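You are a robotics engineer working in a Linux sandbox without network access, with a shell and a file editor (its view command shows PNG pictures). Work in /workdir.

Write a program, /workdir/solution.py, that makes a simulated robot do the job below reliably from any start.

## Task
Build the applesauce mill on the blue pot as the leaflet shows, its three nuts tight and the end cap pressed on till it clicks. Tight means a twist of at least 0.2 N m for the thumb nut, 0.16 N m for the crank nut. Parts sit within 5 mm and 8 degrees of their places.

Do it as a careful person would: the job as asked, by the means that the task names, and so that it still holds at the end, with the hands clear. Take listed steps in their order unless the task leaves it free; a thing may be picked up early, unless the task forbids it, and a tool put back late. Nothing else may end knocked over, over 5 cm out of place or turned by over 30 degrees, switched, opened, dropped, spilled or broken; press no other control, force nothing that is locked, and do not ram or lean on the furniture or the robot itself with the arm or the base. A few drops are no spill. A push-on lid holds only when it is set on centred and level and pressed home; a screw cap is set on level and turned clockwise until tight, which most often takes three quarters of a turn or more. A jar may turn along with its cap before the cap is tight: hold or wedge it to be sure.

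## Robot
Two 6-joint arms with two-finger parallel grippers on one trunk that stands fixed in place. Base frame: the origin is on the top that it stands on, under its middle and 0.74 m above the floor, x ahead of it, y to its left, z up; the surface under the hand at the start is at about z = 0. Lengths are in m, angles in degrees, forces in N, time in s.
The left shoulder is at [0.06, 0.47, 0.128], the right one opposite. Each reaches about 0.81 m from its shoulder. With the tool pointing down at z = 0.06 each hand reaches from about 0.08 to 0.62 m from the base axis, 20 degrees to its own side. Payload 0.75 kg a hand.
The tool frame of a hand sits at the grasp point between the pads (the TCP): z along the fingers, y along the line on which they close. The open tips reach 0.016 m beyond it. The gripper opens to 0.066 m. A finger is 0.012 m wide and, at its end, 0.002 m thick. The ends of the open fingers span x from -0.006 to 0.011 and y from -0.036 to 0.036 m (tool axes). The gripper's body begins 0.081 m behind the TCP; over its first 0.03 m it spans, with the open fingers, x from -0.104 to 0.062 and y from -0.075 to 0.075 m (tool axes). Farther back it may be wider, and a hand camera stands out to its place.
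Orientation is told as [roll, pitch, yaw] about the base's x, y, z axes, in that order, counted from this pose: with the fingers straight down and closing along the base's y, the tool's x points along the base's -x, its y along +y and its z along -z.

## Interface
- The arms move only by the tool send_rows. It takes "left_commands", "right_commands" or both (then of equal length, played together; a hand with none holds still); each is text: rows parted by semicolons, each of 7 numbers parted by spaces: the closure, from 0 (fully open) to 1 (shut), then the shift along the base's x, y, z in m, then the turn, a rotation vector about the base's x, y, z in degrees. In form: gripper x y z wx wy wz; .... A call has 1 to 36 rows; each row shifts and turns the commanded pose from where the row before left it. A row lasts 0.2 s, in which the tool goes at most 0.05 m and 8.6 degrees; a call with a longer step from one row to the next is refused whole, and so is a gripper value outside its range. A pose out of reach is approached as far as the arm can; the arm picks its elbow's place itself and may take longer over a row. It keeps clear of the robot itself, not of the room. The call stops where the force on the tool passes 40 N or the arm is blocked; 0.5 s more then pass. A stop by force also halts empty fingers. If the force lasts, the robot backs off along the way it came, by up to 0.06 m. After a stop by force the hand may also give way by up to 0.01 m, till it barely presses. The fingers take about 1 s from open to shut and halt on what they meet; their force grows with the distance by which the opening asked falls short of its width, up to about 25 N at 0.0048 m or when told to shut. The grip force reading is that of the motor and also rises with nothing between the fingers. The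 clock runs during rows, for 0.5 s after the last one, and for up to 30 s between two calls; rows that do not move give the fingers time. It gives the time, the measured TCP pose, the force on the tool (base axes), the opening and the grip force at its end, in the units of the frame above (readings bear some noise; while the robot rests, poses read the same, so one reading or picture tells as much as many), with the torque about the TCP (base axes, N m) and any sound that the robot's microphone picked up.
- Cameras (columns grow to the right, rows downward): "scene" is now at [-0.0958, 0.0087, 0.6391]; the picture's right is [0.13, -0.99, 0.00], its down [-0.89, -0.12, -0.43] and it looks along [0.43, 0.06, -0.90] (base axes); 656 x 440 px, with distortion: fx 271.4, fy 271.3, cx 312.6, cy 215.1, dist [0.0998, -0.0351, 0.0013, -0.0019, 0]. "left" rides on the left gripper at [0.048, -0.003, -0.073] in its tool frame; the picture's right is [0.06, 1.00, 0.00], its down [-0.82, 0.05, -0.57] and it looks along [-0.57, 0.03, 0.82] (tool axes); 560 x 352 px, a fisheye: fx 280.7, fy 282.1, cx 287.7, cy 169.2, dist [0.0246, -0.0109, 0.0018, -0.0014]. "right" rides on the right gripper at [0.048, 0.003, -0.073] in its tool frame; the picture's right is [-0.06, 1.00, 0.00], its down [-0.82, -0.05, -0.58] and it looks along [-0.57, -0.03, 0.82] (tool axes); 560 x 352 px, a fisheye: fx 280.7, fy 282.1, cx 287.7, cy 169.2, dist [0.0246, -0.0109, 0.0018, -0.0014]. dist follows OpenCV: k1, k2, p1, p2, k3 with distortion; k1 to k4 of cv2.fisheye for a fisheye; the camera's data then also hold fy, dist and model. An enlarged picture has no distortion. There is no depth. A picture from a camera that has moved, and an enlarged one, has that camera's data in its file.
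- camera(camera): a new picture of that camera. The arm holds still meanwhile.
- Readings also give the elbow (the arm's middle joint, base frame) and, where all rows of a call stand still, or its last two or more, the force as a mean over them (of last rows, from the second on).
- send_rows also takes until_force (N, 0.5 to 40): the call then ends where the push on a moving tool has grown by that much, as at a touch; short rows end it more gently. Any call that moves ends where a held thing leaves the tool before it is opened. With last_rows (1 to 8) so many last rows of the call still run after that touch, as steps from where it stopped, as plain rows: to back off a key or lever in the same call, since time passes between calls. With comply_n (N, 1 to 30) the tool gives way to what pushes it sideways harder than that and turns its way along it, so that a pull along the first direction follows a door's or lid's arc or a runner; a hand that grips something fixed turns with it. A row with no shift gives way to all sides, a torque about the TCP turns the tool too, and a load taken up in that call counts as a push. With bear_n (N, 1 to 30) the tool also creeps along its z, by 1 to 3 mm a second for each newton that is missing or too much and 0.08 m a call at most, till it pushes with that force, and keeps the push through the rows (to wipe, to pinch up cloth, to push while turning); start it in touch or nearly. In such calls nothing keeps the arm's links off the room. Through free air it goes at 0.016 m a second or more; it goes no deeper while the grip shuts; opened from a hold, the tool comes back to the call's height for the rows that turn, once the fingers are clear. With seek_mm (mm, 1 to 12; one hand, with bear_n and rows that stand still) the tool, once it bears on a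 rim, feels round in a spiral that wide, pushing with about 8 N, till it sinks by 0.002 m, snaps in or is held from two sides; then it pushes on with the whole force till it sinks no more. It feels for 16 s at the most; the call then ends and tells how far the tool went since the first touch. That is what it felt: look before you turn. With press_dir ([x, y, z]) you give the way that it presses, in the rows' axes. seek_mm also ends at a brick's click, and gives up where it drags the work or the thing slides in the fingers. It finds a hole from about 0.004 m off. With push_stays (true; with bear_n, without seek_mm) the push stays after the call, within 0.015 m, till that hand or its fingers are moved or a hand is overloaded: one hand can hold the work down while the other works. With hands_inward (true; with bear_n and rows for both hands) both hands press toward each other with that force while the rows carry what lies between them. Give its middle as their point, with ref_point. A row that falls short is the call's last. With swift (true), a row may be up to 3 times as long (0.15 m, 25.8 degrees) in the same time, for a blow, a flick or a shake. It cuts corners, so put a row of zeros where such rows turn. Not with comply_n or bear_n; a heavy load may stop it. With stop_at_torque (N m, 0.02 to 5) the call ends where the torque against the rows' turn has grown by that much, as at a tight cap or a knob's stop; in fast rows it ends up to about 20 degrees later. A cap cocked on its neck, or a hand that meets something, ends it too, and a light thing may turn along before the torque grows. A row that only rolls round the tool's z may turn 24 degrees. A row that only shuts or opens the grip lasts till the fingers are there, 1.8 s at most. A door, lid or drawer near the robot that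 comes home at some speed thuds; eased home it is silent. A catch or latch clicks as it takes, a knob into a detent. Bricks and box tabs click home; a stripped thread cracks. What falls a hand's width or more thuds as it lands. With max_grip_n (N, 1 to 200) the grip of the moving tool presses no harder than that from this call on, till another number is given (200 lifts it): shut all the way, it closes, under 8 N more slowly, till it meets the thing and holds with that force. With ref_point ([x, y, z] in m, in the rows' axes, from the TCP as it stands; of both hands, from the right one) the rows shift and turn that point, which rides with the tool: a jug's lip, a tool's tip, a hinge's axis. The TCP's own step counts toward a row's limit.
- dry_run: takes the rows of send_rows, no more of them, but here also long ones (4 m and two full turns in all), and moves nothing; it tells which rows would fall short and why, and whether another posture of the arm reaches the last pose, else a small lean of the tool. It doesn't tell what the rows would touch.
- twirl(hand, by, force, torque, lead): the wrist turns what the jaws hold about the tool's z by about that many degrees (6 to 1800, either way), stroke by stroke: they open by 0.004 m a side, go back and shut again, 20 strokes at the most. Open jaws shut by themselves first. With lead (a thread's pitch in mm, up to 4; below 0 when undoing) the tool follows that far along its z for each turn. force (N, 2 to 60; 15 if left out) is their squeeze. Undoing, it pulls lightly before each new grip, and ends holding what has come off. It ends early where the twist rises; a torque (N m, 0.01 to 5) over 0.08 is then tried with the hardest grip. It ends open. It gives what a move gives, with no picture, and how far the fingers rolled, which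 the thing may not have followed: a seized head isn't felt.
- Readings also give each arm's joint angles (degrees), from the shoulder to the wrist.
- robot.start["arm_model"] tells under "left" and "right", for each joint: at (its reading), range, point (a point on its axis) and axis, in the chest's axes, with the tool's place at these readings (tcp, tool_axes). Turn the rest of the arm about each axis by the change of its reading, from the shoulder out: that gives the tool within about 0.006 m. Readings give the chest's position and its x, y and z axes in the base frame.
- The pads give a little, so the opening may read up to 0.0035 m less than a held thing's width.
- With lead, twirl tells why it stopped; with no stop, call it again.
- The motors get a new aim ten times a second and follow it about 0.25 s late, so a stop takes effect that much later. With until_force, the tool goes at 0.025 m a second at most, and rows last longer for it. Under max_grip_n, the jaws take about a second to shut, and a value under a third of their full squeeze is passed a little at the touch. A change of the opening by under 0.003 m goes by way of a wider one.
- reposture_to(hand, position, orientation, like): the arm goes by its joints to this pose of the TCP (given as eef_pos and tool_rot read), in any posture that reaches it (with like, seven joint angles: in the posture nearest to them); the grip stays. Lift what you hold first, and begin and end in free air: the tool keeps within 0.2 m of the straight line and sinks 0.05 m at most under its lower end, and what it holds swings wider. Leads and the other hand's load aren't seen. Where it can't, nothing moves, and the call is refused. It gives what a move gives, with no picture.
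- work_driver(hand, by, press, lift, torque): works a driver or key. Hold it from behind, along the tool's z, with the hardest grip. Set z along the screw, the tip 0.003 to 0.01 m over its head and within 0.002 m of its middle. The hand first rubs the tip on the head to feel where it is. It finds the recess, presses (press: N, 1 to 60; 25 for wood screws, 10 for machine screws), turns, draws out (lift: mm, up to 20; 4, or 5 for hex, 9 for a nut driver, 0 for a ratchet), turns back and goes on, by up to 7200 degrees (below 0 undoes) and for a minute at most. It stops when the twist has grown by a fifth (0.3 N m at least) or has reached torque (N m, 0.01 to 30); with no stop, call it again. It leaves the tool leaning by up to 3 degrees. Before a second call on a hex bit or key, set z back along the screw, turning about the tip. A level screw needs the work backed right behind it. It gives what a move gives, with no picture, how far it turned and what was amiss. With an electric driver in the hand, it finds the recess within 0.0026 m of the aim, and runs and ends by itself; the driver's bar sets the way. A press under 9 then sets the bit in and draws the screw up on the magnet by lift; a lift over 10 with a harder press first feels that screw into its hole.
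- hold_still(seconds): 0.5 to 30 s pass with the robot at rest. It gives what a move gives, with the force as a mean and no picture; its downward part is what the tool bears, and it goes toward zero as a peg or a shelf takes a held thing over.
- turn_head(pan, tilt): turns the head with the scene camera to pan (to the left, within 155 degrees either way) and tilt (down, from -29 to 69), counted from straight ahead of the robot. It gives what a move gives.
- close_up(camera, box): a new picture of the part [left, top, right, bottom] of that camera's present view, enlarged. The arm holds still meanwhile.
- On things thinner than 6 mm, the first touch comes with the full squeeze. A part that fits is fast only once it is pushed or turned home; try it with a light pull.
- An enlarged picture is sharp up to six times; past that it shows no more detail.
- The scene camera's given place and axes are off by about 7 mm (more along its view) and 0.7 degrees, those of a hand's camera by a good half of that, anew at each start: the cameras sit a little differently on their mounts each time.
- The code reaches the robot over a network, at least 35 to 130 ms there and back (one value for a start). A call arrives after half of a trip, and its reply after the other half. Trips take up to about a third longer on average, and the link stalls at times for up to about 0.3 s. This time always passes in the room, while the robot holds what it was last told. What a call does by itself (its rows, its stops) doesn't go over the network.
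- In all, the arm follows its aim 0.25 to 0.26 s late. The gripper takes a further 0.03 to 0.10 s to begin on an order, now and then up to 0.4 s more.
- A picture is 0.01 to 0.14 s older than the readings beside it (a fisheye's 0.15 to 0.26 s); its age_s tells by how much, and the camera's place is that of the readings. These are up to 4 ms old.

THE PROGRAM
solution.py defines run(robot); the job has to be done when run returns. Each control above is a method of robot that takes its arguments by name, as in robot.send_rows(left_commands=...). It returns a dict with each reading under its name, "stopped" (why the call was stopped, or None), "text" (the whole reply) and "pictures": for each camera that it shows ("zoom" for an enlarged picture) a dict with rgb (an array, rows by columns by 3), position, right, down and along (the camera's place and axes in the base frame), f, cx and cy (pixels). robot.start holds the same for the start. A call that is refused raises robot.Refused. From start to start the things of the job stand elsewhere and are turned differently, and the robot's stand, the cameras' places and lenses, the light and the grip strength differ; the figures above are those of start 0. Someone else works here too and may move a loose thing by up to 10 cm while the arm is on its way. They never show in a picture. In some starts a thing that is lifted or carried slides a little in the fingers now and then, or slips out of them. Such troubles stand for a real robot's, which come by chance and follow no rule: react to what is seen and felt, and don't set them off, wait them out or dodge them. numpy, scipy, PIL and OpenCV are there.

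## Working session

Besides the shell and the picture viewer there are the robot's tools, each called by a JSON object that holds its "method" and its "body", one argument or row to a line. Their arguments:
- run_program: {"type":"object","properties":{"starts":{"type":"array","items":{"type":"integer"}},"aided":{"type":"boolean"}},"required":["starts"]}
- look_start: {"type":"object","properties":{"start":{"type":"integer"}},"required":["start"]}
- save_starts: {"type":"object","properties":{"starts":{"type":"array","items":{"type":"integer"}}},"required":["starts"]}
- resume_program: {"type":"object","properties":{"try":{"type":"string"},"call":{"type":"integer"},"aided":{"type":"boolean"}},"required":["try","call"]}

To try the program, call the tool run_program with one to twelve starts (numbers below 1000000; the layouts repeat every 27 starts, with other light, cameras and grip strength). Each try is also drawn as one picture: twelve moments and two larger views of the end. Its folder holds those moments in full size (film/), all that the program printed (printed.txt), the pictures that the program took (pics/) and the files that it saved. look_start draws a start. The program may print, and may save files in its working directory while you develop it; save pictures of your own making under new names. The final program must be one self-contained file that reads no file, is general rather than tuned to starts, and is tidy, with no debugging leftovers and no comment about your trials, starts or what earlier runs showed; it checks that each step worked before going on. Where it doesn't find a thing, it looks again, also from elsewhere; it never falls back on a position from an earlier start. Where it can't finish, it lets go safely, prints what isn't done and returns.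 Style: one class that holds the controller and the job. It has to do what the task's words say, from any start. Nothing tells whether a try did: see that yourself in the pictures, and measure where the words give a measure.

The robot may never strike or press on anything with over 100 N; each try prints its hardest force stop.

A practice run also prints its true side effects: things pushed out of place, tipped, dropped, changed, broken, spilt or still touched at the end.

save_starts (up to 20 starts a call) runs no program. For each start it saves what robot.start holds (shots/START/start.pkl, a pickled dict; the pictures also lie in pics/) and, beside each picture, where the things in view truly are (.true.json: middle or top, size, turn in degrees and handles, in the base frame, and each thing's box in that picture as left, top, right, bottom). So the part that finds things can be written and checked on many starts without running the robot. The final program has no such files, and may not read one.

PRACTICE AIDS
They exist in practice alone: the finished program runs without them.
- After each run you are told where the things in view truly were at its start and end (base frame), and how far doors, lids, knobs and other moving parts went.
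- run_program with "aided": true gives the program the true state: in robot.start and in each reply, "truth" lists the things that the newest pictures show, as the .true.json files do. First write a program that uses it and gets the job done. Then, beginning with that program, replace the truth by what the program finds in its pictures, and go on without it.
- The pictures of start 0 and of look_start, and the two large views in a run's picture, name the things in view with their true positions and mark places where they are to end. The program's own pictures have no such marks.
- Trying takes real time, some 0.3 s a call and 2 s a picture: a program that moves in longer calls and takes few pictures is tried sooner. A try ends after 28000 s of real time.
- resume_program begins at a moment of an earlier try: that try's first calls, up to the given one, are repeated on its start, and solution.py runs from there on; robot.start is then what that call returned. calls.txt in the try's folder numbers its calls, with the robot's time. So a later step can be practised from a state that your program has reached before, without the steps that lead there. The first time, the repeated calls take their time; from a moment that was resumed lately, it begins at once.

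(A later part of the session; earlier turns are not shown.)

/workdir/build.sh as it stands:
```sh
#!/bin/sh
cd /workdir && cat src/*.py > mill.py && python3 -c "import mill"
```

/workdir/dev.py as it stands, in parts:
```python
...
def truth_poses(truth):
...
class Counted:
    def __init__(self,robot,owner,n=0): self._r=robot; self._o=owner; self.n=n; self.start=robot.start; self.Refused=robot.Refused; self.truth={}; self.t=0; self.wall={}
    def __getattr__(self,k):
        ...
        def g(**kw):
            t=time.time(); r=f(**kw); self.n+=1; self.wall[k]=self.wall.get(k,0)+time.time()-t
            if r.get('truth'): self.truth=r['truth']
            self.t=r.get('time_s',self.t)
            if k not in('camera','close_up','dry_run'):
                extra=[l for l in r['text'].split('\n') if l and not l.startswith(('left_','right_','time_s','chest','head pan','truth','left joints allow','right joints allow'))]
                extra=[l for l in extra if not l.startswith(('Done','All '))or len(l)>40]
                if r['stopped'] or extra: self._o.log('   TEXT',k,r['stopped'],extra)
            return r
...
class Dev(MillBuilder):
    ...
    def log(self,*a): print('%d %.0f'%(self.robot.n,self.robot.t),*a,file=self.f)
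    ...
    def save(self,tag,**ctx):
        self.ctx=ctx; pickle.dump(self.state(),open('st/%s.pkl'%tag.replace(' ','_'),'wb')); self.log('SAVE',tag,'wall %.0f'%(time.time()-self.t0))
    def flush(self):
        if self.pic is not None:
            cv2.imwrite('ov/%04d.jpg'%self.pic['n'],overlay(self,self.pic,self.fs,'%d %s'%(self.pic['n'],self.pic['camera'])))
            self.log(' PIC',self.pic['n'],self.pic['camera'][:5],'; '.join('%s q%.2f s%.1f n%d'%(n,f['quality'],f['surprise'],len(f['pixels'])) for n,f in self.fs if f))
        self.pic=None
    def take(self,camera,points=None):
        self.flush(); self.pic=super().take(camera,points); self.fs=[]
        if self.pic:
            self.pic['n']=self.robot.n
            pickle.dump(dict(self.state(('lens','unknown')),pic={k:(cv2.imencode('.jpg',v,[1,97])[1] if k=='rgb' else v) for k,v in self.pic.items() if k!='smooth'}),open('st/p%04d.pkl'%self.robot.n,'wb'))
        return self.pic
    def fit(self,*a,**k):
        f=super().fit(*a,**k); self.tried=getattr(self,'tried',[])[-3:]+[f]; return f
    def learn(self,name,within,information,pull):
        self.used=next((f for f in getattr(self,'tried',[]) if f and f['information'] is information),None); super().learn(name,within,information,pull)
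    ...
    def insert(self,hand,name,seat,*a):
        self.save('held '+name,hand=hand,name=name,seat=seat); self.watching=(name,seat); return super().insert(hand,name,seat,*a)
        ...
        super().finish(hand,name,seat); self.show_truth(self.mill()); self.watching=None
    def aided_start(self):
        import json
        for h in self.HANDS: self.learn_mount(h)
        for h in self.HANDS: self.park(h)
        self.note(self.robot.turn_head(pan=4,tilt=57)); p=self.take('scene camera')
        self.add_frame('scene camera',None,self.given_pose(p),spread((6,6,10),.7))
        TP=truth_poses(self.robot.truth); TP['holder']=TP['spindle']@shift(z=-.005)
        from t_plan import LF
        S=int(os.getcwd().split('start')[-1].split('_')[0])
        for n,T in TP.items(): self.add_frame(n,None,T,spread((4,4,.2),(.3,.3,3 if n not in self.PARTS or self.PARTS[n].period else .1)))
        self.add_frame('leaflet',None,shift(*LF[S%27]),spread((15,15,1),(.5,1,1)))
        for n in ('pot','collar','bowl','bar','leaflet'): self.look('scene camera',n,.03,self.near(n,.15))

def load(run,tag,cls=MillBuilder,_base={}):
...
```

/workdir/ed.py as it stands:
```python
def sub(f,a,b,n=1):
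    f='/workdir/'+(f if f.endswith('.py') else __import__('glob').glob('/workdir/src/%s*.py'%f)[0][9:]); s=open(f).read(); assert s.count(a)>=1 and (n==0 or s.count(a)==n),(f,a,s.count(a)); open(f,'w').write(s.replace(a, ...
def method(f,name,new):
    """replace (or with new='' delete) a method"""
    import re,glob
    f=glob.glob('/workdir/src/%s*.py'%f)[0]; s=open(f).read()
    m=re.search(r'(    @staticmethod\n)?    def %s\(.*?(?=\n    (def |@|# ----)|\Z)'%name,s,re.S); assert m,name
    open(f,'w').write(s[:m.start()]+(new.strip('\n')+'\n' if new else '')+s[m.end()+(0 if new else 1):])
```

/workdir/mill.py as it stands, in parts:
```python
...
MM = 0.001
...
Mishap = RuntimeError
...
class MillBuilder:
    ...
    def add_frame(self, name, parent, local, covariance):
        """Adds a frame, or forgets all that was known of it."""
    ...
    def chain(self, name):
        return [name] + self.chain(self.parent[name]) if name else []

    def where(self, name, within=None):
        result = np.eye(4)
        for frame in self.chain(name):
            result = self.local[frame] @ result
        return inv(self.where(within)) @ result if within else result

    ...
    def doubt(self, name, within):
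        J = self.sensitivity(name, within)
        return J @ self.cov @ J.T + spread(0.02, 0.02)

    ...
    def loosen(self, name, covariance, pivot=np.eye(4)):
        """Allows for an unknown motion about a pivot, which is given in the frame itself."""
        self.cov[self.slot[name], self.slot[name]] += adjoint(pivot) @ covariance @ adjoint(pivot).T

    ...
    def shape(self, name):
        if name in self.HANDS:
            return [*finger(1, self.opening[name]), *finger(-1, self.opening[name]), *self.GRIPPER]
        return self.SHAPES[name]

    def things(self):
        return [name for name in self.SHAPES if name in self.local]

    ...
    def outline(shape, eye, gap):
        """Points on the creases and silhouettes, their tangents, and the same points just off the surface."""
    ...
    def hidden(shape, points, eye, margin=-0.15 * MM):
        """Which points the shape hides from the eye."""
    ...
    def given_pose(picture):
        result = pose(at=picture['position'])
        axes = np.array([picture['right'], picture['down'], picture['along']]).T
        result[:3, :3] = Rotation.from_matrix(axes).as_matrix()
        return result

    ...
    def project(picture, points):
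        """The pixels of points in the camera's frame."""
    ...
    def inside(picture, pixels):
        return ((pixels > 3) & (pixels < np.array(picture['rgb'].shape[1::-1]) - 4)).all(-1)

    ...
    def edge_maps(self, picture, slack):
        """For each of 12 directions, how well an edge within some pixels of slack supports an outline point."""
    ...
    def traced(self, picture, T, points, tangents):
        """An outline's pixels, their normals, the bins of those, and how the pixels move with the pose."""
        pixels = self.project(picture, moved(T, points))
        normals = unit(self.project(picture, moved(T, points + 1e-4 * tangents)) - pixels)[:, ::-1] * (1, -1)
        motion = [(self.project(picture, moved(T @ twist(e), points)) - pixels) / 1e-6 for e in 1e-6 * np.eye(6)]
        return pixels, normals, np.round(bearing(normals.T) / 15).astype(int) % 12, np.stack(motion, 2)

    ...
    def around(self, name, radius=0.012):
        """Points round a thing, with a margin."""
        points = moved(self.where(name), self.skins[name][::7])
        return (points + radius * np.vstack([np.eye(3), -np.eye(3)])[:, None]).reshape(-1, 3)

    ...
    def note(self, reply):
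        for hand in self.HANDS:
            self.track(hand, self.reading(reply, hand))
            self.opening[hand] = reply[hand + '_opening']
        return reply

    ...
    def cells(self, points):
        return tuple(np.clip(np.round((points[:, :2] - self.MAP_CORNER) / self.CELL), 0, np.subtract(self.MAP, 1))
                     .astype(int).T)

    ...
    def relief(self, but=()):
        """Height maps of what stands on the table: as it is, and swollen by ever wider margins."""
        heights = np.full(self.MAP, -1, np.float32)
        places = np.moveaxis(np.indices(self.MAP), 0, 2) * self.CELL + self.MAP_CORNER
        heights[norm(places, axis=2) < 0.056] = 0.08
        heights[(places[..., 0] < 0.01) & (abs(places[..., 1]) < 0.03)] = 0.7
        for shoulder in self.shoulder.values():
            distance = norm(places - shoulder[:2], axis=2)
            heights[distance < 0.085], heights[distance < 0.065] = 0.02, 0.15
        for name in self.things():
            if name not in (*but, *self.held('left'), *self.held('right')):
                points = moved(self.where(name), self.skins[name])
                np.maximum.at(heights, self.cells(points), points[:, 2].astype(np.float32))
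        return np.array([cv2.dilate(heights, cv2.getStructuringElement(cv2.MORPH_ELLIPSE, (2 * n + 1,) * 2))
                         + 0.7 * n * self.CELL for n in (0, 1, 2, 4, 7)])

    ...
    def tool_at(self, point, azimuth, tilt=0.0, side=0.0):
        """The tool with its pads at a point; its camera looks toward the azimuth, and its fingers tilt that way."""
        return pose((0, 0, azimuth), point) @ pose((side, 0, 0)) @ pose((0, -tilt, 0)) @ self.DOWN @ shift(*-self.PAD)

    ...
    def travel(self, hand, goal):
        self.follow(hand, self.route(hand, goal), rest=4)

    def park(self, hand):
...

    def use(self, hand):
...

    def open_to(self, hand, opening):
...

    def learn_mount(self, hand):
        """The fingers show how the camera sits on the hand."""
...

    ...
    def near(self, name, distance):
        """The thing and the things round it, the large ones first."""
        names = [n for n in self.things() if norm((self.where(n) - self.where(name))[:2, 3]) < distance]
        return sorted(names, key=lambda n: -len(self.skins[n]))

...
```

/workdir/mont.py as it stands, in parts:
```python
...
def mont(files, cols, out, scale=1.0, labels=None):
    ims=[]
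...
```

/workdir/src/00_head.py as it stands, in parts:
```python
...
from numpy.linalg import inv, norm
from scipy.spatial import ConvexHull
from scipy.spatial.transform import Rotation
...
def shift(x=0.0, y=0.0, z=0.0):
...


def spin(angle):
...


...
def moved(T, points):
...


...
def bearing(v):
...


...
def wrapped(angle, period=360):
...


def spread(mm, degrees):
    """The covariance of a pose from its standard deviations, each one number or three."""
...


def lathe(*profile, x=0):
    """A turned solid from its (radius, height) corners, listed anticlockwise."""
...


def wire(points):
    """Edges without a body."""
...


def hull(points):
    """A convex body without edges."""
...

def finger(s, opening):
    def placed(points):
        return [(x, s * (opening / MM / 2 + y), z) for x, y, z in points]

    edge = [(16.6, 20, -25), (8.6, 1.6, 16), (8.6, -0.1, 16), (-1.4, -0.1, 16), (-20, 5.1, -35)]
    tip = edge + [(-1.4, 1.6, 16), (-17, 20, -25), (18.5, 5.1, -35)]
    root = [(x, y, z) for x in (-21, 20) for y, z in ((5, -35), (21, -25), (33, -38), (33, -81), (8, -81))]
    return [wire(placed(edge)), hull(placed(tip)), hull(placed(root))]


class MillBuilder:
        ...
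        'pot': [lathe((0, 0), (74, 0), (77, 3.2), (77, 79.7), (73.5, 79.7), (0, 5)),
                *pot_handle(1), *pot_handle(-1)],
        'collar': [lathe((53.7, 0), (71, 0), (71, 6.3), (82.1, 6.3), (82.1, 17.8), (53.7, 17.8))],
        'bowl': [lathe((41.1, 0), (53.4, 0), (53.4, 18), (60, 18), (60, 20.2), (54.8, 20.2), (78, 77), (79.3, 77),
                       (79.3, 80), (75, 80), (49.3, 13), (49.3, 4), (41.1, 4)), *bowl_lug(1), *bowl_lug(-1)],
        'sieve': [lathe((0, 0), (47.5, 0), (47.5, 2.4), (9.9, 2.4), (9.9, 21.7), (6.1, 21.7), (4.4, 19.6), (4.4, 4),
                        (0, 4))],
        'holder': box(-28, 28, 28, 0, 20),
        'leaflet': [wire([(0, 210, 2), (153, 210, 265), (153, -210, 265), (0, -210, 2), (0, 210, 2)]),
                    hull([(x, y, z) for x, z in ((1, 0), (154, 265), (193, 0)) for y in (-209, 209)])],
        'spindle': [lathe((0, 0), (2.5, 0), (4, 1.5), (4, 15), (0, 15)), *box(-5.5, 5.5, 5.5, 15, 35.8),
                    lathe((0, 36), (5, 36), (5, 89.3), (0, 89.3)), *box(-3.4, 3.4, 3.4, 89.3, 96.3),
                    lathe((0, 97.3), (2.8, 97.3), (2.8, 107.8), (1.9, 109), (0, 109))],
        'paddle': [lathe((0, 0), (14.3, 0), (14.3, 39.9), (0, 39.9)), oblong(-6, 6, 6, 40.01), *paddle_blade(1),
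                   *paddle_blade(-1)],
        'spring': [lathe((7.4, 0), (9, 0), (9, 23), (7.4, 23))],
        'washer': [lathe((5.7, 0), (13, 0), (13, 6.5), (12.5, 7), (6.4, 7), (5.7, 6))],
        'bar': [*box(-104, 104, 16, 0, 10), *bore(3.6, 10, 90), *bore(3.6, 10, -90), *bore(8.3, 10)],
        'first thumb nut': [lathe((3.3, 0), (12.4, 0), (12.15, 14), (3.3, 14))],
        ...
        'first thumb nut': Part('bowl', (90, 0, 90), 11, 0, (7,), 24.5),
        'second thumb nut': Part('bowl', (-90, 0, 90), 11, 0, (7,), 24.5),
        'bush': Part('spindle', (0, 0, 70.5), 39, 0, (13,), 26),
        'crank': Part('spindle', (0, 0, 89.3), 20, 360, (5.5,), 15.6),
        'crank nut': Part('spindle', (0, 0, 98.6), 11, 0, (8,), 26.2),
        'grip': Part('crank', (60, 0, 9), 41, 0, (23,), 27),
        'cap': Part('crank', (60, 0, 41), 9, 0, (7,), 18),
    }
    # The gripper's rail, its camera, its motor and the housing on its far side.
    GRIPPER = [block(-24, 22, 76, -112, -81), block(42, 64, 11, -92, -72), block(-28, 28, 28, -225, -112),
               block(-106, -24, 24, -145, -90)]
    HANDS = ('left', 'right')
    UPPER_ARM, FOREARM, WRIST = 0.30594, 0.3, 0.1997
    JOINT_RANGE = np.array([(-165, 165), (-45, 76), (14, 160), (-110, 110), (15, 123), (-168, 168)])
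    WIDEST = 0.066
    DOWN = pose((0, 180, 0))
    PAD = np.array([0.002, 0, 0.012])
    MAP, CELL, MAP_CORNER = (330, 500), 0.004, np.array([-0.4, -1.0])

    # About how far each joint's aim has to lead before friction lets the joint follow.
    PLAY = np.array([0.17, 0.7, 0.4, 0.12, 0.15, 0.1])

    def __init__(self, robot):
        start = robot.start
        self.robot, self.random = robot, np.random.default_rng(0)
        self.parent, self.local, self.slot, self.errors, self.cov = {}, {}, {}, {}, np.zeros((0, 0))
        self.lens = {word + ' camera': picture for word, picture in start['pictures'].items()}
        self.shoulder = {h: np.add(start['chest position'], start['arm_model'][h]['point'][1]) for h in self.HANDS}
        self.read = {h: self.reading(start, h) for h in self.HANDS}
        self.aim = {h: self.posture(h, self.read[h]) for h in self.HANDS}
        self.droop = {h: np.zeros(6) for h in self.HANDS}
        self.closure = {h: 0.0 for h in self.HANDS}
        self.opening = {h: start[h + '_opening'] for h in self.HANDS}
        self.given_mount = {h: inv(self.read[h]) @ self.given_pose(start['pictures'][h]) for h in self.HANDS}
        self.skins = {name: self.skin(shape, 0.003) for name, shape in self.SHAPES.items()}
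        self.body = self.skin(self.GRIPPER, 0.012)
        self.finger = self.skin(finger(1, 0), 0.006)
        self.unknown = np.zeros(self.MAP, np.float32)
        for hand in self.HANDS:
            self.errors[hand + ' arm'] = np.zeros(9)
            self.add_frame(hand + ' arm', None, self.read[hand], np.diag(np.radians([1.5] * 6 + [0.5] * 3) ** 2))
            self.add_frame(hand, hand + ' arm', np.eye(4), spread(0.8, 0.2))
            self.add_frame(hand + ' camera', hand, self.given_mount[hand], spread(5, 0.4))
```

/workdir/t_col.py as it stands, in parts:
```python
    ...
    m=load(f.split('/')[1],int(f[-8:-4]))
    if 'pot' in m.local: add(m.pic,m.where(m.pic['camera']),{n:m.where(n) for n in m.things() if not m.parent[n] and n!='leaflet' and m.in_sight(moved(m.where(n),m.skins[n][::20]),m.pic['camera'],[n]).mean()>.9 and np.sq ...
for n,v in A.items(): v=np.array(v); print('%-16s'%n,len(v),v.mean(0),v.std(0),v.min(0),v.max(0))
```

```bash
cd /workdir && export OMP_NUM_THREADS=1 && python3 - <<'E'
from ed import *
sub('00',"""        'leaflet': [wire([(0, 210, 2), (153, 210, 265), (153, -210, 265), (0, -210, 2), (0, 210, 2)]),
                    hull([(x, y, z) for x, z in ((1, 0), (154, 265), (193, 0)) for y in (-209, 209)])],
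""","""        'leaflet': board(),
        'other leaflet': board(),
""")
sub('00',"def finger(s",'''def board():
    return [wire([(0, 210, 2), (153, 210, 265), (153, -210, 265), (0, -210, 2), (0, 210, 2)]),
            hull([(x, y, z) for x, z in ((1, 0), (154, 265), (193, 0)) for y in (-209, 209)])]


def finger(s''')
sub('00',"    # The gripper's rail",'''    # Log lightness against the picture, log red over green and log blue over green; then how much each may vary.
    COLOURS = {
        ('paddle', 'first thumb nut', 'second thumb nut', 'cap'): ((-0.3, 0.85, -0.08), (0.6, 0.25, 0.15)),
        ('washer',): ((-0.5, 0.24, -0.9), (0.7, 0.15, 0.25)),
        ('collar', 'bar', 'crank nut'): ((-0.65, -0.06, 0.08), (0.45, 0.12, 0.15)),
        ('bush', 'leaflet', 'other leaflet'): ((0.55, 0, 0), (0.35, 0.12, 0.15)),
        ('grip', 'holder'): ((0, 0.22, -0.28), (0.4, 0.14, 0.17)),
        ('pot', 'bowl', 'sieve', 'spindle', 'spring', 'crank'): ((0, 0.05, -0.05), (0.5, 0.15, 0.2)),
    }
    # The gripper's rail''')
sub('00',"    MAP, CELL,","    TABLE = np.array([(-0.03, -0.56), (0.72, 0.56)])\n    MAP, CELL,")
E
cat > src/50_search.py <<'E'

    # ---- Finding things on the table ----

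    def miscolour(self, picture, name, T):
        """A penalty for how unlike its own colour a thing would look at pose T in the camera's frame."""
        pixels = self.project(picture, moved(T, self.skins[name][::len(self.skins[name]) // 200 + 1]))
        x, y = pixels[self.inside(picture, pixels)].astype(int).T
        if len(x) < 10:
            return 1
        if 'level' not in picture:
            picture['level'] = np.log(np.median(picture['rgb'][::8, ::8], (0, 1)) + 8).mean()
        red, green, blue = np.log(np.median(picture['rgb'][y, x], 0) + 8)
        usual, leeway = next(colour for names, colour in self.COLOURS.items() if name in names)
        tint = np.array([(red + green + blue) / 3 - picture['level'], red - green, blue - green])
        return 0.04 * max(0, norm((tint - usual) / leeway) ** 2 - 1)

    def table_view(self, picture, offset=(0, 0, 0)):
        """The homography from a place on the table to the pixel of the point that lies at an offset from it."""
        lens = np.array([(picture['f'], 0, picture['cx']), (0, picture['f'], picture['cy']), (0, 0, 1)])
        return lens @ (inv(self.where(picture['camera'])) @ shift(*offset))[:3, [0, 1, 3]]

    def scan(self, picture, name):
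        """Tries the model at all places on the table that an enlarged picture shows; gives the best, with scores."""
        camera, maps = self.where(picture['camera']), self.edge_maps(picture, 2)
        size = maps.shape[2] // 3, maps.shape[1] // 3
        onto_table = inv(self.table_view(picture)) @ np.diag([3, 3, 1])

        def place(x, y):
            point = onto_table @ (x, y, 1)
            return shift(*point[:2] / point[2])

        scores, stances = [], self.stances(name)
        for stance in stances:
            T = inv(camera) @ place(size[0] / 2, size[1] / 2) @ stance
            eye = inv(T)[:3, 3]
            points, tangents, lifted = self.outline(self.SHAPES[name], eye, np.ptp(self.skins[name], axis=0).max() / 14)
            seen = np.flatnonzero(~self.hidden(self.SHAPES[name], lifted, eye))
            seen = seen[::len(seen) // 70 + 1]
            bins = self.traced(picture, T, points[seen], tangents[seen])[2]
            scores.append(sum(cv2.warpPerspective(maps[b], self.table_view(picture, point) @ onto_table, size, borderValue=0.1,
                                                  flags=cv2.INTER_NEAREST | cv2.WARP_INVERSE_MAP)
                              for b, point in zip(bins, moved(stance, points[seen]))) / len(seen))
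        best, which = np.max(scores, 0), np.argmax(scores, 0)
        peaks = np.argwhere((best == cv2.dilate(best, np.ones((7, 7)))) & (best > 0.15))
        poses = [(best[y, x], place(x, y) @ stances[which[y, x]]) for y, x in sorted(peaks, key=lambda p: -best[tuple(p)])[:40]]
        return [(score - self.miscolour(picture, name, inv(camera) @ T), T) for score, T in poses]

    def stances(self, name):
        """The poses in which a thing may stand with its middle over the origin."""
        turns = {'pot': range(0, 180, 12), 'bowl': range(0, 180, 9), 'paddle': range(0, 180, 12), 'bar': range(0, 180, 5),
                 'crank': range(0, 360, 10), 'holder': range(0, 90, 10)}.get(name, [0])
        return [spin(turn) @ shift(-0.03 * (name == 'crank')) for turn in turns]

    def vacant(self, name, T):
        """Whether a thing could stand at this pose, on the table and clear of all that is known."""
        points = moved(T, self.skins[name][::5])
        low = [moved(self.where(other), self.skins[other]) for other in self.things() if other != name]
        low = np.vstack([np.zeros((1, 3)), *[p[p[:, 2] < 0.03] for p in low]])
        return (np.clip(T[:2, 3], *self.TABLE) == T[:2, 3]).all() and (KDTree(low).query(points)[0] < 0.004).mean() < 0.15
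E
sed -i 's/from scipy.spatial import ConvexHull/from scipy.spatial import ConvexHull, KDTree/' src/00_head.py; ./build.sh; cat > t_scan.py <<'E'
from dev import *
import glob
def getpic(d,k):
    m=load('015_start7',7); m.__dict__.update(pickle.loads(pickle.dumps(d[k]))); p=m.pic; p['rgb']=cv2.imdecode(p['rgb'],1); p['smooth']=cv2.GaussianBlur(p['rgb'].astype(np.float32),(0,0),.8); return m,p
if __name__=='__main__':
 for S in sys.argv[1:]:
    d=pickle.load(open(glob.glob('runs/*_start%s/sv.pkl'%S)[0],'rb')); tiles=[getpic(d,'tile%d'%i)[1] for i in range(6)]; m,wide=getpic(d,'wide'); TP=d['TP']; TP['holder']=TP['spindle']; print(S)
    for n in m.SHAPES:
        if n in('spindle','other leaflet','second thumb nut'): continue
        t=time.time(); c=sorted([x for p in ([wide] if 'leaf' in n else tiles) for x in m.scan(p,n)],key=lambda x:-x[0]); t=time.time()-t
        if 'leaf' in n: print(n,[(round(float(s),2),T[:2,3].round(3).tolist()) for s,T in c[:6]]); continue
        ok=[min(norm((T-X)[:2,3]) for k,X in TP.items() if k[-9:]==n[-9:])<.022 for s,T in c]
        print('%s %.1fs true %.2f false %s |'%(n[-9:],t,max([s for (s,T),o in zip(c,ok) if o]+[0]),[ '%.2f@%.2f,%.2f'%(s,*T[:2,3]) for (s,T),o in zip(c,ok) if not o][0]),end=' ')
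    print()
E
python3 t_scan.py 108 110
```

```text
108
pot 1.4s true 0.50 false 0.51@0.38,0.34 | collar 0.1s true 0.61 false 0.43@0.44,0.38 | bowl 1.6s true 0.56 false 0.24@0.22,-0.13 | sieve 0.1s true 0.57 false 0.37@0.38,0.35 | holder 0.4s true 0.48 false 0.33@0.64,-0.17 | leaflet [(0.68, [0.495, -0.611]), (0.66, [0.496, 0.078]), (0.43, [0.494, -0.699]), (0.41, [0.496, 0.147]), (0.41, [0.495, -0.335]), (0.39, [0.495, -0.07])]
paddle 0.7s true 0.47 false 0.23@0.24,-0.58 | spring 0.1s true 0.45 false 0.42@0.11,0.22 | washer 0.1s true 0.49 false 0.30@0.10,-0.12 | bar 2.0s true 0.50 false 0.43@0.40,-0.13 | thumb nut 0.1s true 0.48 false 0.31@0.24,-0.32 | bush 0.1s true 0.53 false 0.36@0.09,0.20 | crank 1.8s true 0.38 false 0.39@0.08,0.24 | crank nut 0.1s true 0.52 false 0.33@0.12,0.23 | grip 0.1s true 0.49 false 0.34@0.32,-0.00 | cap 0.1s true 0.44 false 0.43@0.61,0.10 | 
110
pot 1.1s true 0.53 false 0.42@0.36,0.44 | collar 0.1s true 0.58 false 0.31@0.41,0.49 | bowl 1.4s true 0.39 false 0.22@0.22,-0.09 | sieve 0.1s true 0.57 false 0.33@0.36,0.45 | holder 0.4s true 0.49 false 0.36@0.45,-0.20 | leaflet [(0.6, [0.535, -0.548]), (0.54, [0.521, 0.13]), (0.42, [0.521, 0.041]), (0.38, [0.521, -0.018]), (0.38, [0.521, 0.2]), (0.38, [0.522, -0.623])]
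paddle 0.6s true 0.52 false 0.24@0.28,-0.52 | spring 0.1s true 0.39 false 0.39@0.15,0.11 | washer 0.1s true 0.51 false 0.28@0.67,-0.49 | bar 1.9s true 0.64 false 0.52@0.39,-0.08 | thumb nut 0.1s true 0.44 false 0.29@0.16,-0.29 | bush 0.1s true 0.51 false 0.33@0.17,0.13 | crank 1.8s true 0.40 false 0.39@0.17,0.07 | crank nut 0.1s true 0.43 false 0.37@0.16,0.11 | grip 0.1s true 0.43 false 0.37@0.22,0.42 | cap 0.1s true 0.44 false 0.37@0.65,0.15 | 
```

```bash
cd /workdir && export OMP_NUM_THREADS=1 && python3 - <<'E'
from ed import *
sub('00',"        'leaflet': board(),","""        'left base': arm_base(),
        'right base': arm_base(),
        'mast': [lathe((0, 0), (55, 0), (55, 45), (42, 45), (42, 95), (0, 95)),
                 hull([(x - 0.25 * z, y, 95 + z) for x in (-18, 18) for y in (-18, 18) for z in (0, 480)])],
        'leaflet': board(),""")
sub('00',"def finger(s",'''def arm_base():
    return [lathe((0, 0), (92, 0), (92, 5), (76, 6), (72, 75), (48, 76), (48, 150), (0, 150))]


def finger(s''')
sub('00',"        for hand in self.HANDS:\n            self.errors","""        self.add_frame('mast', None, np.eye(4), spread(0, 0))
        for hand in self.HANDS:
            self.add_frame(hand + ' base', None, shift(*self.shoulder[hand][:2]), spread(0, 0))
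            self.errors""")
sub('00',"    # Log lightness","""    # What is looked for, the plainest things first.
    SOUGHT = ('leaflet', 'other leaflet', 'bowl', 'pot', 'collar', 'sieve', 'bar', 'paddle', 'holder', 'first thumb nut',
              'second thumb nut', 'washer', 'bush', 'crank nut', 'grip', 'cap', 'crank', 'spring')
    # Log lightness""")
sub('40',"""        places = np.moveaxis(np.indices(self.MAP), 0, 2) * self.CELL + self.MAP_CORNER
        heights[norm(places, axis=2) < 0.056] = 0.08
        heights[(places[..., 0] < 0.01) & (abs(places[..., 1]) < 0.03)] = 0.7
        for shoulder in self.shoulder.values():
            distance = norm(places - shoulder[:2], axis=2)
            heights[distance < 0.085], heights[distance < 0.065] = 0.02, 0.15
""","")
sub('60',"names = [n for n in self.things() if norm(","names = [n for n in self.things() if n in ('pot', 'holder', *self.PARTS) and norm(")
sub('50',"return (np.clip(T[:2, 3], *self.TABLE) == T[:2, 3]).all() and (KDTree(low).query(points)[0] < 0.004).mean() < 0.15",
"""on_table = (np.clip(points[:, :2], *self.TABLE) == points[:, :2]).all(1).mean() > 0.1
        return on_table and (KDTree(low).query(points, distance_upper_bound=0.004)[0] < 1).mean() < 0.15""")
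E
cat >> src/50_search.py <<'E'

    def forget(self, name):
        for other in [other for other in self.things() if name in self.chain(other)]:
            del self.local[other]

    def claim(self, camera, name, guess):
        """Looks closely at a guess. If the thing is there, it is known from now on."""
        turn = {'leaflet': 1.5, 'other leaflet': 1.5}.get(name, 7 if len(self.stances(name)) > 1 else 0)
        self.add_frame(name, None, guess, spread((4, 4, 0.2), (0.3, 0.3, turn)))
        picture = self.take(camera, self.around(name, 0.025))
        found = picture and self.fit(picture, name, self.where(name, camera), self.doubt(name, camera))
        if not (found and found['quality'] - self.miscolour(picture, name, found['pose']) > 0.5
                and self.vacant(name, self.where(camera) @ found['pose'])):
            self.forget(name)
            return False
        self.loosen(name, spread((30, 30, 0), 0) + spread(3, 1) * ('leaflet' in name))
        self.learn(name, camera, found['information'], found['pull'])
        if name == 'holder' and 'spindle' not in self.local:
            self.add_frame('spindle', name, shift(z=0.005), spread((0.4, 0.4, 0.2), (0.7, 0.7, 5)))
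        return True

    def search(self, pictures, names):
        """Finds those of the things that are not known yet and that the pictures show."""
        camera = pictures[0]['camera']
        for name in [name for name in self.SOUGHT if name in names and name not in self.local]:
            guesses = sorted((guess for picture in pictures for guess in self.scan(picture, name)), key=lambda g: -g[0])
            tried = []
            for score, T in guesses:
                if score < 0.24 or len(tried) == 3:
                    break
                points = moved(T, self.skins[name][::len(self.skins[name]) // 60 + 1])
                if (all(norm(points.mean(0) - middle) > 0.012 for middle in tried)
                        and self.in_sight(points, camera).mean() > 0.6 and self.vacant(name, T)):
                    tried.append(points.mean(0))
                    if self.claim(camera, name, T):
                        break

    def table_tiles(self):
        corners = itertools.product(((-0.02, 0.33), (0.27, 0.7)), ((0.13, 0.56), (-0.2, 0.2), (-0.54, -0.13)))
        return [self.take('scene camera', list(itertools.product(x, y, [0]))) for x, y in corners]

    def chart_clutter(self, tiles):
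        """Sharp edges on the table that no known thing explains are other people's things, of unknown height."""
        cell = np.array([(0, self.CELL, self.MAP_CORNER[0]), (self.CELL, 0, self.MAP_CORNER[1]), (0, 0, 1)])
        edges = np.zeros(self.MAP, np.float32)
        for tile in tiles:
            tint = np.log(tile['smooth'] + 25)
            steps = norm(cv2.morphologyEx(tint, cv2.MORPH_GRADIENT, np.ones((4, 4))), axis=2)
            edges = np.maximum(edges, cv2.warpPerspective(cv2.dilate(steps, np.ones((3, 3))), self.table_view(tile) @ cell,
                                                          self.MAP[::-1], flags=cv2.WARP_INVERSE_MAP))
        places = np.indices(self.MAP).reshape(2, -1).T * self.CELL + self.MAP_CORNER
        clutter = (edges > 0.3).ravel()
        for offset in 0.011 * np.array([(0, 0), (1, 1), (1, -1), (-1, 1), (-1, -1), (1, 0), (-1, 0), (0, 1), (0, -1)]):
            clutter[clutter] = self.in_sight(np.pad(places[clutter] + offset, ((0, 0), (0, 1))), 'scene camera')
        clutter = cv2.morphologyEx(clutter.reshape(self.MAP).astype(np.float32), cv2.MORPH_CLOSE, np.ones((9, 9)))
        self.unknown = 0.065 * cv2.dilate(cv2.medianBlur(clutter, 5), np.ones((5, 5)))

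    def viewpoint(self, places, hope):
        """The hand and the pose from which most of the hopeful places can be seen, and which of them those are."""
        relief, views = self.relief(), []
        for place in self.random.choice(places, 150, p=hope / hope.sum()):
            hand, tilt = self.random.choice(self.HANDS), self.random.uniform(-10, 25)
            tool = self.tool_at(place, bearing(place - self.shoulder[hand]) + self.random.uniform(-100, 100), tilt)
            tool = tool @ shift(0.03, 0, -self.random.uniform(0.15, 0.28))
            strain = self.strain(hand, tool, self.WIDEST, 0, relief)
            if strain < 12:
                camera = tool @ self.local[hand + ' camera']
                x, y, z = moved(inv(camera), places).T
                seen = (abs(x) < 0.7 * z) & (-0.6 * z < y) & (y < -0.05 * z)
                seen[seen] = self.in_sight(places[seen], camera[:3, 3], self.HANDS)
                views.append((hope @ seen / (1 + strain / 30), hand, tool, seen))
        if not views:
            raise Mishap('no hand can look at the table')
        return max(views, key=lambda view: view[0])[1:]

    def hunt(self, names, looks):
        """Looks for missing things with the hands' cameras, first where the scene camera can't see."""
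        places = np.mgrid[0:0.7:0.015, -0.52:0.53:0.015, 0.003:0.004].reshape(3, -1).T
        places = places[self.relief()[1][self.cells(places)] < 0]
        hope = np.where(self.in_sight(places, 'scene camera'), 0.03, 1)
        for _ in range(looks):
            if all(name in self.local for name in names):
                break
            hand, tool, seen = self.viewpoint(places, hope)
            hope[seen] *= 0.02
            self.use(hand)
            self.open_to(hand, self.WIDEST)
            self.travel(hand, tool)
            camera = self.where(hand + ' camera')
            self.search([self.take(hand + ' camera', moved(camera, [(x - 0.36, -0.65, 1), (x + 0.36, 0.1, 1)]))
                         for x in (-0.5, 0, 0.5)], names)

    def survey(self):
        """Gets the arms out of the way and finds all that is on the table."""
        for hand in self.HANDS:
            self.learn_mount(hand)
            self.park(hand)
        self.note(self.robot.turn_head(pan=0, tilt=57))
        self.add_frame('scene camera', None, self.given_pose(self.take('scene camera')), spread((6, 6, 10), 0.7))
        self.search([self.take('scene camera', [(0.7, 2, 0.6), (0, -2, 0)])], self.SOUGHT[:2])
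        tiles = self.table_tiles()
        self.search(tiles, self.SOUGHT[2:])
        self.hunt(self.SOUGHT[2:], 5)
        self.chart_clutter(tiles)
E
python3 - <<'E'
from ed import *
method('20','in_sight','''
    def in_sight(self, points, camera, but=(), eye=None):
        """Which points of the base frame no known thing and no hand hides from the camera, or from another eye."""
        result, eye = np.ones(len(points), bool), self.where(camera)[:3, 3] if eye is None else eye
        for name in (*self.HANDS, *self.things()):
            if name not in but:
                shape = self.shape(name)[:6] if camera == name + ' camera' else self.shape(name)
                margin, back = 0.7 * MM if name in self.HANDS else -0.15 * MM, inv(self.where(name))
                result[result] = ~self.hidden(shape, moved(back, points[result]), moved(back, eye), margin)
        return result
''')
sub('50',"self.in_sight(places[seen], camera[:3, 3], self.HANDS)","self.in_sight(places[seen], None, self.HANDS, camera[:3, 3])")
sub('50',"self.random.choice(self.HANDS)","self.HANDS[self.random.integers(2)]")
sub('dev.py',"    def aided_start(self):","""    def claim(self,camera,name,guess):
        self.tried=[]; r=super().claim(camera,name,guess); f=(self.tried or [None])[-1]
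        self.log('CLAIM',name,guess[:2,3],r,f and 'q%.2f c%.2f'%(f['quality'],self.miscolour(self.pic,name,f['pose'])))
        self.fs.append((name+('' if r else '!'),f)); self.flush(); return r
    def check_survey(self):
        TP=truth_poses(list(self.robot.seen.values())); bad=[]
        for n,T in TP.items():
            if n not in self.local: bad.append(n+' MISSING'); continue
            e=min(norm((self.where(n)-X)[:2,3]) for k,X in TP.items() if k[-9:]==n[-9:]); p=self.PARTS[n].period if n!='pot' else 180
            a=abs(wrapped(bearing(T[:,0])-bearing(self.where(n)[:,0]),p)) if p else 0
            if e>.02 or a>8: bad.append('%s %.0fmm %.0fdeg'%(n,e*1e3,a))
        self.log('SURVEY',bad,[self.where(n)[:2,3] if n in self.local else None for n in self.SOUGHT[:2]],'wall %.0f'%(time.time()-self.t0))
        r=self.relief()[0]; im=np.dstack([np.clip(r*800+80,0,255)*(r>=0)]*3); im[...,2]+=self.unknown*3000; cv2.imwrite('map.png',im.clip(0,255).astype(np.uint8)[300:70:-1,430:70:-1])
    def aided_start(self):""")
sub('dev.py',"self.truth={}; self.t=0","self.truth={}; self.seen={}; self.t=0")
sub('dev.py',"            self.t=r.get","            for t in self.truth: self.seen[t['name'],*np.round(t['centre'],2)*('thumb' in t['name'])]=t\n            self.t=r.get")
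E
./build.sh; cat > solution.py <<'E'
import sys; sys.path.insert(0,'/workdir')
from dev import *
def run(robot):
    m=Dev(robot); m.survey(); m.check_survey(); m.save('surveyed')
E
```

```text
(no output)
```

{"method": "run_program", "body": {
  "starts": [112,113,115,116],
  "aided": true
}}

```text
start 112: the program ran to its end; ended at 27 s after 31 calls; force stops 0; side effects: none; picture: runs/017_start112/film.png
truly, at the start (base frame, m): enamel pot middle [0.294, 0.085, 0.04], turned -90.0 degrees; pot collar middle [0.275, -0.144, 0.009], turned -85.0 degrees; mill bowl middle [0.393, 0.345, 0.051], turned -90.0 degrees; sieve disc middle [0.229, 0.301, 0.011], turned 153.0 degrees; spindle middle [0.382, -0.337, 0.06], turned -66.0 degrees; sweep paddle middle [0.27, -0.323, 0.02], turned -8.0 degrees; spring middle [0.514, -0.321, 0.012], turned 120.0 degrees; thrust washer middle [0.25, 0.451, 0.004], turned -41.0 degrees; bridge bar middle [0.413, -0.168, 0.005], turned -90.0 degrees; bearing bush middle [0.026, 0.285, 0.009], turned 13.0 degrees; crank middle [0.421, -0.003, 0.025], turned 105.0 degrees; wooden grip middle [0.03, -0.128, 0.016], turned 145.0 degrees; thumb nut middle [0.122, 0.02, 0.007], turned 129.0 degrees; thumb nut middle [0.415, 0.198, 0.007], turned 109.0 degrees; crank nut middle [0.534, -0.196, 0.008], turned -43.0 degrees; end cap middle [0.127, -0.161, 0.008], turned -127.0 degrees
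truly, at the end (base frame, m): enamel pot middle [0.294, 0.085, 0.04], turned -90.0 degrees; pot collar middle [0.275, -0.144, 0.009], turned -85.0 degrees; mill bowl middle [0.393, 0.345, 0.051], turned -90.0 degrees; sieve disc middle [0.229, 0.301, 0.011], turned 153.0 degrees; spindle middle [0.382, -0.337, 0.06], turned -66.0 degrees; sweep paddle middle [0.27, -0.323, 0.02], turned -8.0 degrees; spring middle [0.514, -0.321, 0.012], turned 120.0 degrees; thrust washer middle [0.25, 0.451, 0.004], turned -41.0 degrees; bridge bar middle [0.413, -0.168, 0.005], turned -90.0 degrees; bearing bush middle [0.026, 0.285, 0.009], turned 13.0 degrees; crank middle [0.421, -0.003, 0.025], turned 105.0 degrees; wooden grip middle [0.03, -0.128, 0.016], turned 145.0 degrees; thumb nut middle [0.122, 0.02, 0.007], turned 129.0 degrees; thumb nut middle [0.415, 0.198, 0.007], turned 109.0 degrees; crank nut middle [0.534, -0.196, 0.008], turned -43.0 degrees; end cap middle [0.127, -0.161, 0.008], turned -127.0 degrees

start 113: the program ran to its end; ended at 57 s after 54 calls; force stops 0; side effects: none; picture: runs/017_start113/film.png
truly, at the start (base frame, m): enamel pot middle [0.3, 0.083, 0.04], turned -81.0 degrees; pot collar middle [0.33, -0.142, 0.009], turned -88.0 degrees; mill bowl middle [0.445, 0.359, 0.051], turned -91.0 degrees; sieve disc middle [0.28, 0.481, 0.011], turned -119.0 degrees; spindle middle [0.498, -0.325, 0.06], turned -90.0 degrees; sweep paddle middle [0.089, -0.194, 0.02], turned -81.0 degrees; spring middle [0.208, -0.203, 0.012], turned 125.0 degrees; thrust washer middle [0.072, 0.261, 0.004], turned 158.0 degrees; bridge bar middle [0.478, -0.158, 0.005], turned -93.0 degrees; bearing bush middle [0.144,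 0.161, 0.009], turned 136.0 degrees; crank middle [0.459, 0.043, 0.025], turned -175.0 degrees; wooden grip middle [0.68, -0.174, 0.016], turned -70.0 degrees; thumb nut middle [0.123, 0.293, 0.007], turned -131.0 degrees; thumb nut middle [0.258, 0.27, 0.007], turned 119.0 degrees; crank nut middle [0.621, -0.24, 0.008], turned 23.0 degrees; end cap middle [0.353, -0.281, 0.008], turned 65.0 degrees
truly, at the end (base frame, m): enamel pot middle [0.3, 0.083, 0.04], turned -81.0 degrees; pot collar middle [0.33, -0.142, 0.009], turned -88.0 degrees; mill bowl middle [0.445, 0.359, 0.051], turned -91.0 degrees; sieve disc middle [0.28, 0.481, 0.011], turned -119.0 degrees; spindle middle [0.498, -0.325, 0.06], turned -90.0 degrees; sweep paddle middle [0.089, -0.194, 0.02], turned -81.0 degrees; spring middle [0.208, -0.203, 0.012], turned 125.0 degrees; thrust washer middle [0.072, 0.261, 0.004], turned 158.0 degrees; bridge bar middle [0.478, -0.158, 0.005], turned -93.0 degrees; bearing bush middle [0.144, 0.161, 0.009], turned 136.0 degrees; crank middle [0.459, 0.043, 0.025], turned -175.0 degrees; wooden grip middle [0.68, -0.174, 0.016], turned -70.0 degrees; thumb nut middle [0.123, 0.293, 0.007], turned -131.0 degrees; thumb nut middle [0.258, 0.27, 0.007], turned 119.0 degrees; crank nut middle [0.621, -0.24, 0.008], turned 23.0 degrees; end cap middle [0.353, -0.281, 0.008], turned 65.0 degrees

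start 115: the program ran to its end; ended at 26 s after 31 calls; force stops 0; side effects: none; picture: runs/017_start115/film.png
truly, at the start (base frame, m): enamel pot middle [0.305, 0.091, 0.04], turned -86.0 degrees; pot collar middle [0.235, -0.164, 0.009], turned -106.0 degrees; mill bowl middle [0.394, 0.354, 0.051], turned -89.0 degrees; sieve disc middle [0.06, 0.208, 0.011], turned -23.0 degrees; spindle middle [0.456, -0.316, 0.06], turned -85.0 degrees; sweep paddle middle [0.16, -0.341, 0.02], turned -8.0 degrees; spring middle [0.577, -0.264, 0.012], turned -167.0 degrees; thrust washer middle [0.183, 0.175, 0.004], turned 44.0 degrees; bridge bar middle [0.43, -0.145, 0.005], turned -86.0 degrees; bearing bush middle [0.23, 0.489, 0.009], turned -155.0 degrees; crank middle [0.352, -0.345, 0.025], turned -113.0 degrees; wooden grip middle [0.412, -0.403, 0.016], turned 173.0 degrees; thumb nut middle [0.186, 0.35, 0.007], turned 5.0 degrees; thumb nut middle [0.238, 0.364, 0.007], turned -100.0 degrees; crank nut middle [0.437, 0.041, 0.008], turned 51.0 degrees; end cap middle [0.606, -0.321, 0.008], turned -173.0 degrees
truly, at the end (base frame, m): enamel pot middle [0.305, 0.091, 0.04], turned -86.0 degrees; pot collar middle [0.235, -0.164, 0.009], turned -106.0 degrees; mill bowl middle [0.394, 0.354, 0.051], turned -89.0 degrees; sieve disc middle [0.06, 0.208, 0.011], turned -23.0 degrees; spindle middle [0.456, -0.316, 0.06], turned -85.0 degrees; sweep paddle middle [0.16, -0.341, 0.02], turned -8.0 degrees; spring middle [0.577, -0.264, 0.012], turned -167.0 degrees; thrust washer middle [0.183, 0.175, 0.004], turned 44.0 degrees; bridge bar middle [0.43, -0.145, 0.005], turned -86.0 degrees; bearing bush middle [0.23, 0.489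, 0.009], turned -155.0 degrees; crank middle [0.352, -0.345, 0.025], turned -113.0 degrees; wooden grip middle [0.412, -0.403, 0.016], turned 173.0 degrees; thumb nut middle [0.186, 0.35, 0.007], turned 5.0 degrees; thumb nut middle [0.238, 0.364, 0.007], turned -100.0 degrees; crank nut middle [0.437, 0.041, 0.008], turned 51.0 degrees; end cap middle [0.606, -0.321, 0.008], turned -173.0 degrees

start 116: the program ran to its end; ended at 26 s after 31 calls; force stops 0; side effects: none; picture: runs/017_start116/film.png
truly, at the start (base frame, m): enamel pot middle [0.269, 0.067, 0.04], turned -96.0 degrees; pot collar middle [0.261, -0.166, 0.009], turned -90.0 degrees; mill bowl middle [0.389, 0.366, 0.051], turned -93.0 degrees; sieve disc middle [0.232, 0.269, 0.011], turned -89.0 degrees; spindle middle [0.435, -0.313, 0.06], turned -78.0 degrees; sweep paddle middle [0.223, -0.35, 0.02], turned 1.0 degrees; spring middle [0.36, -0.286, 0.012], turned -104.0 degrees; thrust washer middle [0.186, 0.402, 0.004], turned -138.0 degrees; bridge bar middle [0.446, -0.158, 0.005], turned -87.0 degrees; bearing bush middle [0.139, 0.325, 0.009], turned -178.0 degrees; crank middle [0.435, 0.029, 0.025], turned 77.0 degrees; wooden grip middle [0.639, -0.285, 0.016], turned -24.0 degrees; thumb nut middle [0.265, 0.449, 0.007], turned -100.0 degrees; thumb nut middle [0.271, 0.352, 0.007], turned -71.0 degrees; crank nut middle [0.516, -0.196, 0.008], turned -97.0 degrees; end cap middle [0.379, -0.21, 0.008], turned -15.0 degrees
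truly, at the end (base frame, m): enamel pot middle [0.269, 0.067, 0.04], turned -96.0 degrees; pot collar middle [0.261, -0.166, 0.009], turned -90.0 degrees; mill bowl middle [0.389, 0.366, 0.051], turned -93.0 degrees; sieve disc middle [0.232, 0.269, 0.011], turned -89.0 degrees; spindle middle [0.435, -0.313, 0.06], turned -78.0 degrees; sweep paddle middle [0.223, -0.35, 0.02], turned 1.0 degrees; spring middle [0.36, -0.286, 0.012], turned -104.0 degrees; thrust washer middle [0.186, 0.402, 0.004], turned -138.0 degrees; bridge bar middle [0.446, -0.158, 0.005], turned -87.0 degrees; bearing bush middle [0.139, 0.325, 0.009], turned -178.0 degrees; crank middle [0.435, 0.029, 0.025], turned 77.0 degrees; wooden grip middle [0.639, -0.285, 0.016], turned -24.0 degrees; thumb nut middle [0.265, 0.449, 0.007], turned -100.0 degrees; thumb nut middle [0.271, 0.352, 0.007], turned -71.0 degrees; crank nut middle [0.516, -0.196, 0.008], turned -97.0 degrees; end cap middle [0.379, -0.21, 0.008], turned -15.0 degrees
```

```bash
cd /workdir && cat > svs.py <<'E'
import glob,sys,re
from mont import mont
from collections import defaultdict
Q=defaultdict(list); ds=sorted(sum([glob.glob('runs/%s*'%a) for a in sys.argv[1:]],[]))
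for d in ds:
    L=open(d+'/log.txt').read().split('\n'); L=L[:next((i+1 for i,l in enumerate(L) if 'SURVEY' in l),len(L))]
    print(d[5:],[' '.join(l.split()[3:]) for l in L if 'SURVEY' in l],[' '.join([l.split()[0]]+l.split()[3:]).replace('False','') for l in L if 'CLAIM' in l and 'False' in l],'hunts',sum(' mv ' in l for l in L)-2)
    for l in L:
        k=re.search(r'CLAIM (.*) \[.* True q(\S+) c(\S+)',l)
        if k: Q[k[1]].append((float(k[2]),float(k[3])))
print('; '.join('%s %.2f/%.2f'%(n,min(q-c for q,c in v),max(c for q,c in v)) for n,v in Q.items()))
fs=[f for d in ds for f in glob.glob(d+'/map.png')]; mont(fs,4,'v/a.jpg',1.2,[f[5:-8] for f in fs])
E
python3 svs.py 017
```

```text
017_start112 ['[] [array([ 0.5 , -0.63]), array([0.5 , 0.09])] wall 52'] [] hunts 0
017_start113 ["['grip MISSING'] [array([0.56, 0.08]), array([ 0.55, -0.62])] wall 87"] ['28 grip [ 0.21 -0.2 ]  q0.27 c0.00', '29 grip [0.24 0.44]  q0.15 c0.02', '41 grip [0.49 0.06]  q0.23 c0.05'] hunts 6
017_start115 ['[] [array([ 0.5 , -0.01]), array([ 0.5 , -0.62])] wall 54'] [] hunts 0
017_start116 ['[] [array([0.5 , 0.11]), array([ 0.5 , -0.61])] wall 48'] [] hunts 0
leaflet 0.84/0.03; other leaflet 0.79/0.06; bowl 0.71/0.00; pot 0.82/0.00; collar 0.74/0.00; sieve 0.77/0.00; bar 0.94/0.00; paddle 0.83/0.01; holder 0.72/0.03; first thumb nut 0.60/0.08; second thumb nut 0.64/0.06; washer 0.83/0.00; bush 0.82/0.00; crank nut 0.73/0.04; grip 0.66/0.15; cap 0.80/0.00; crank 0.69/0.00; spring 0.60/0.00
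```

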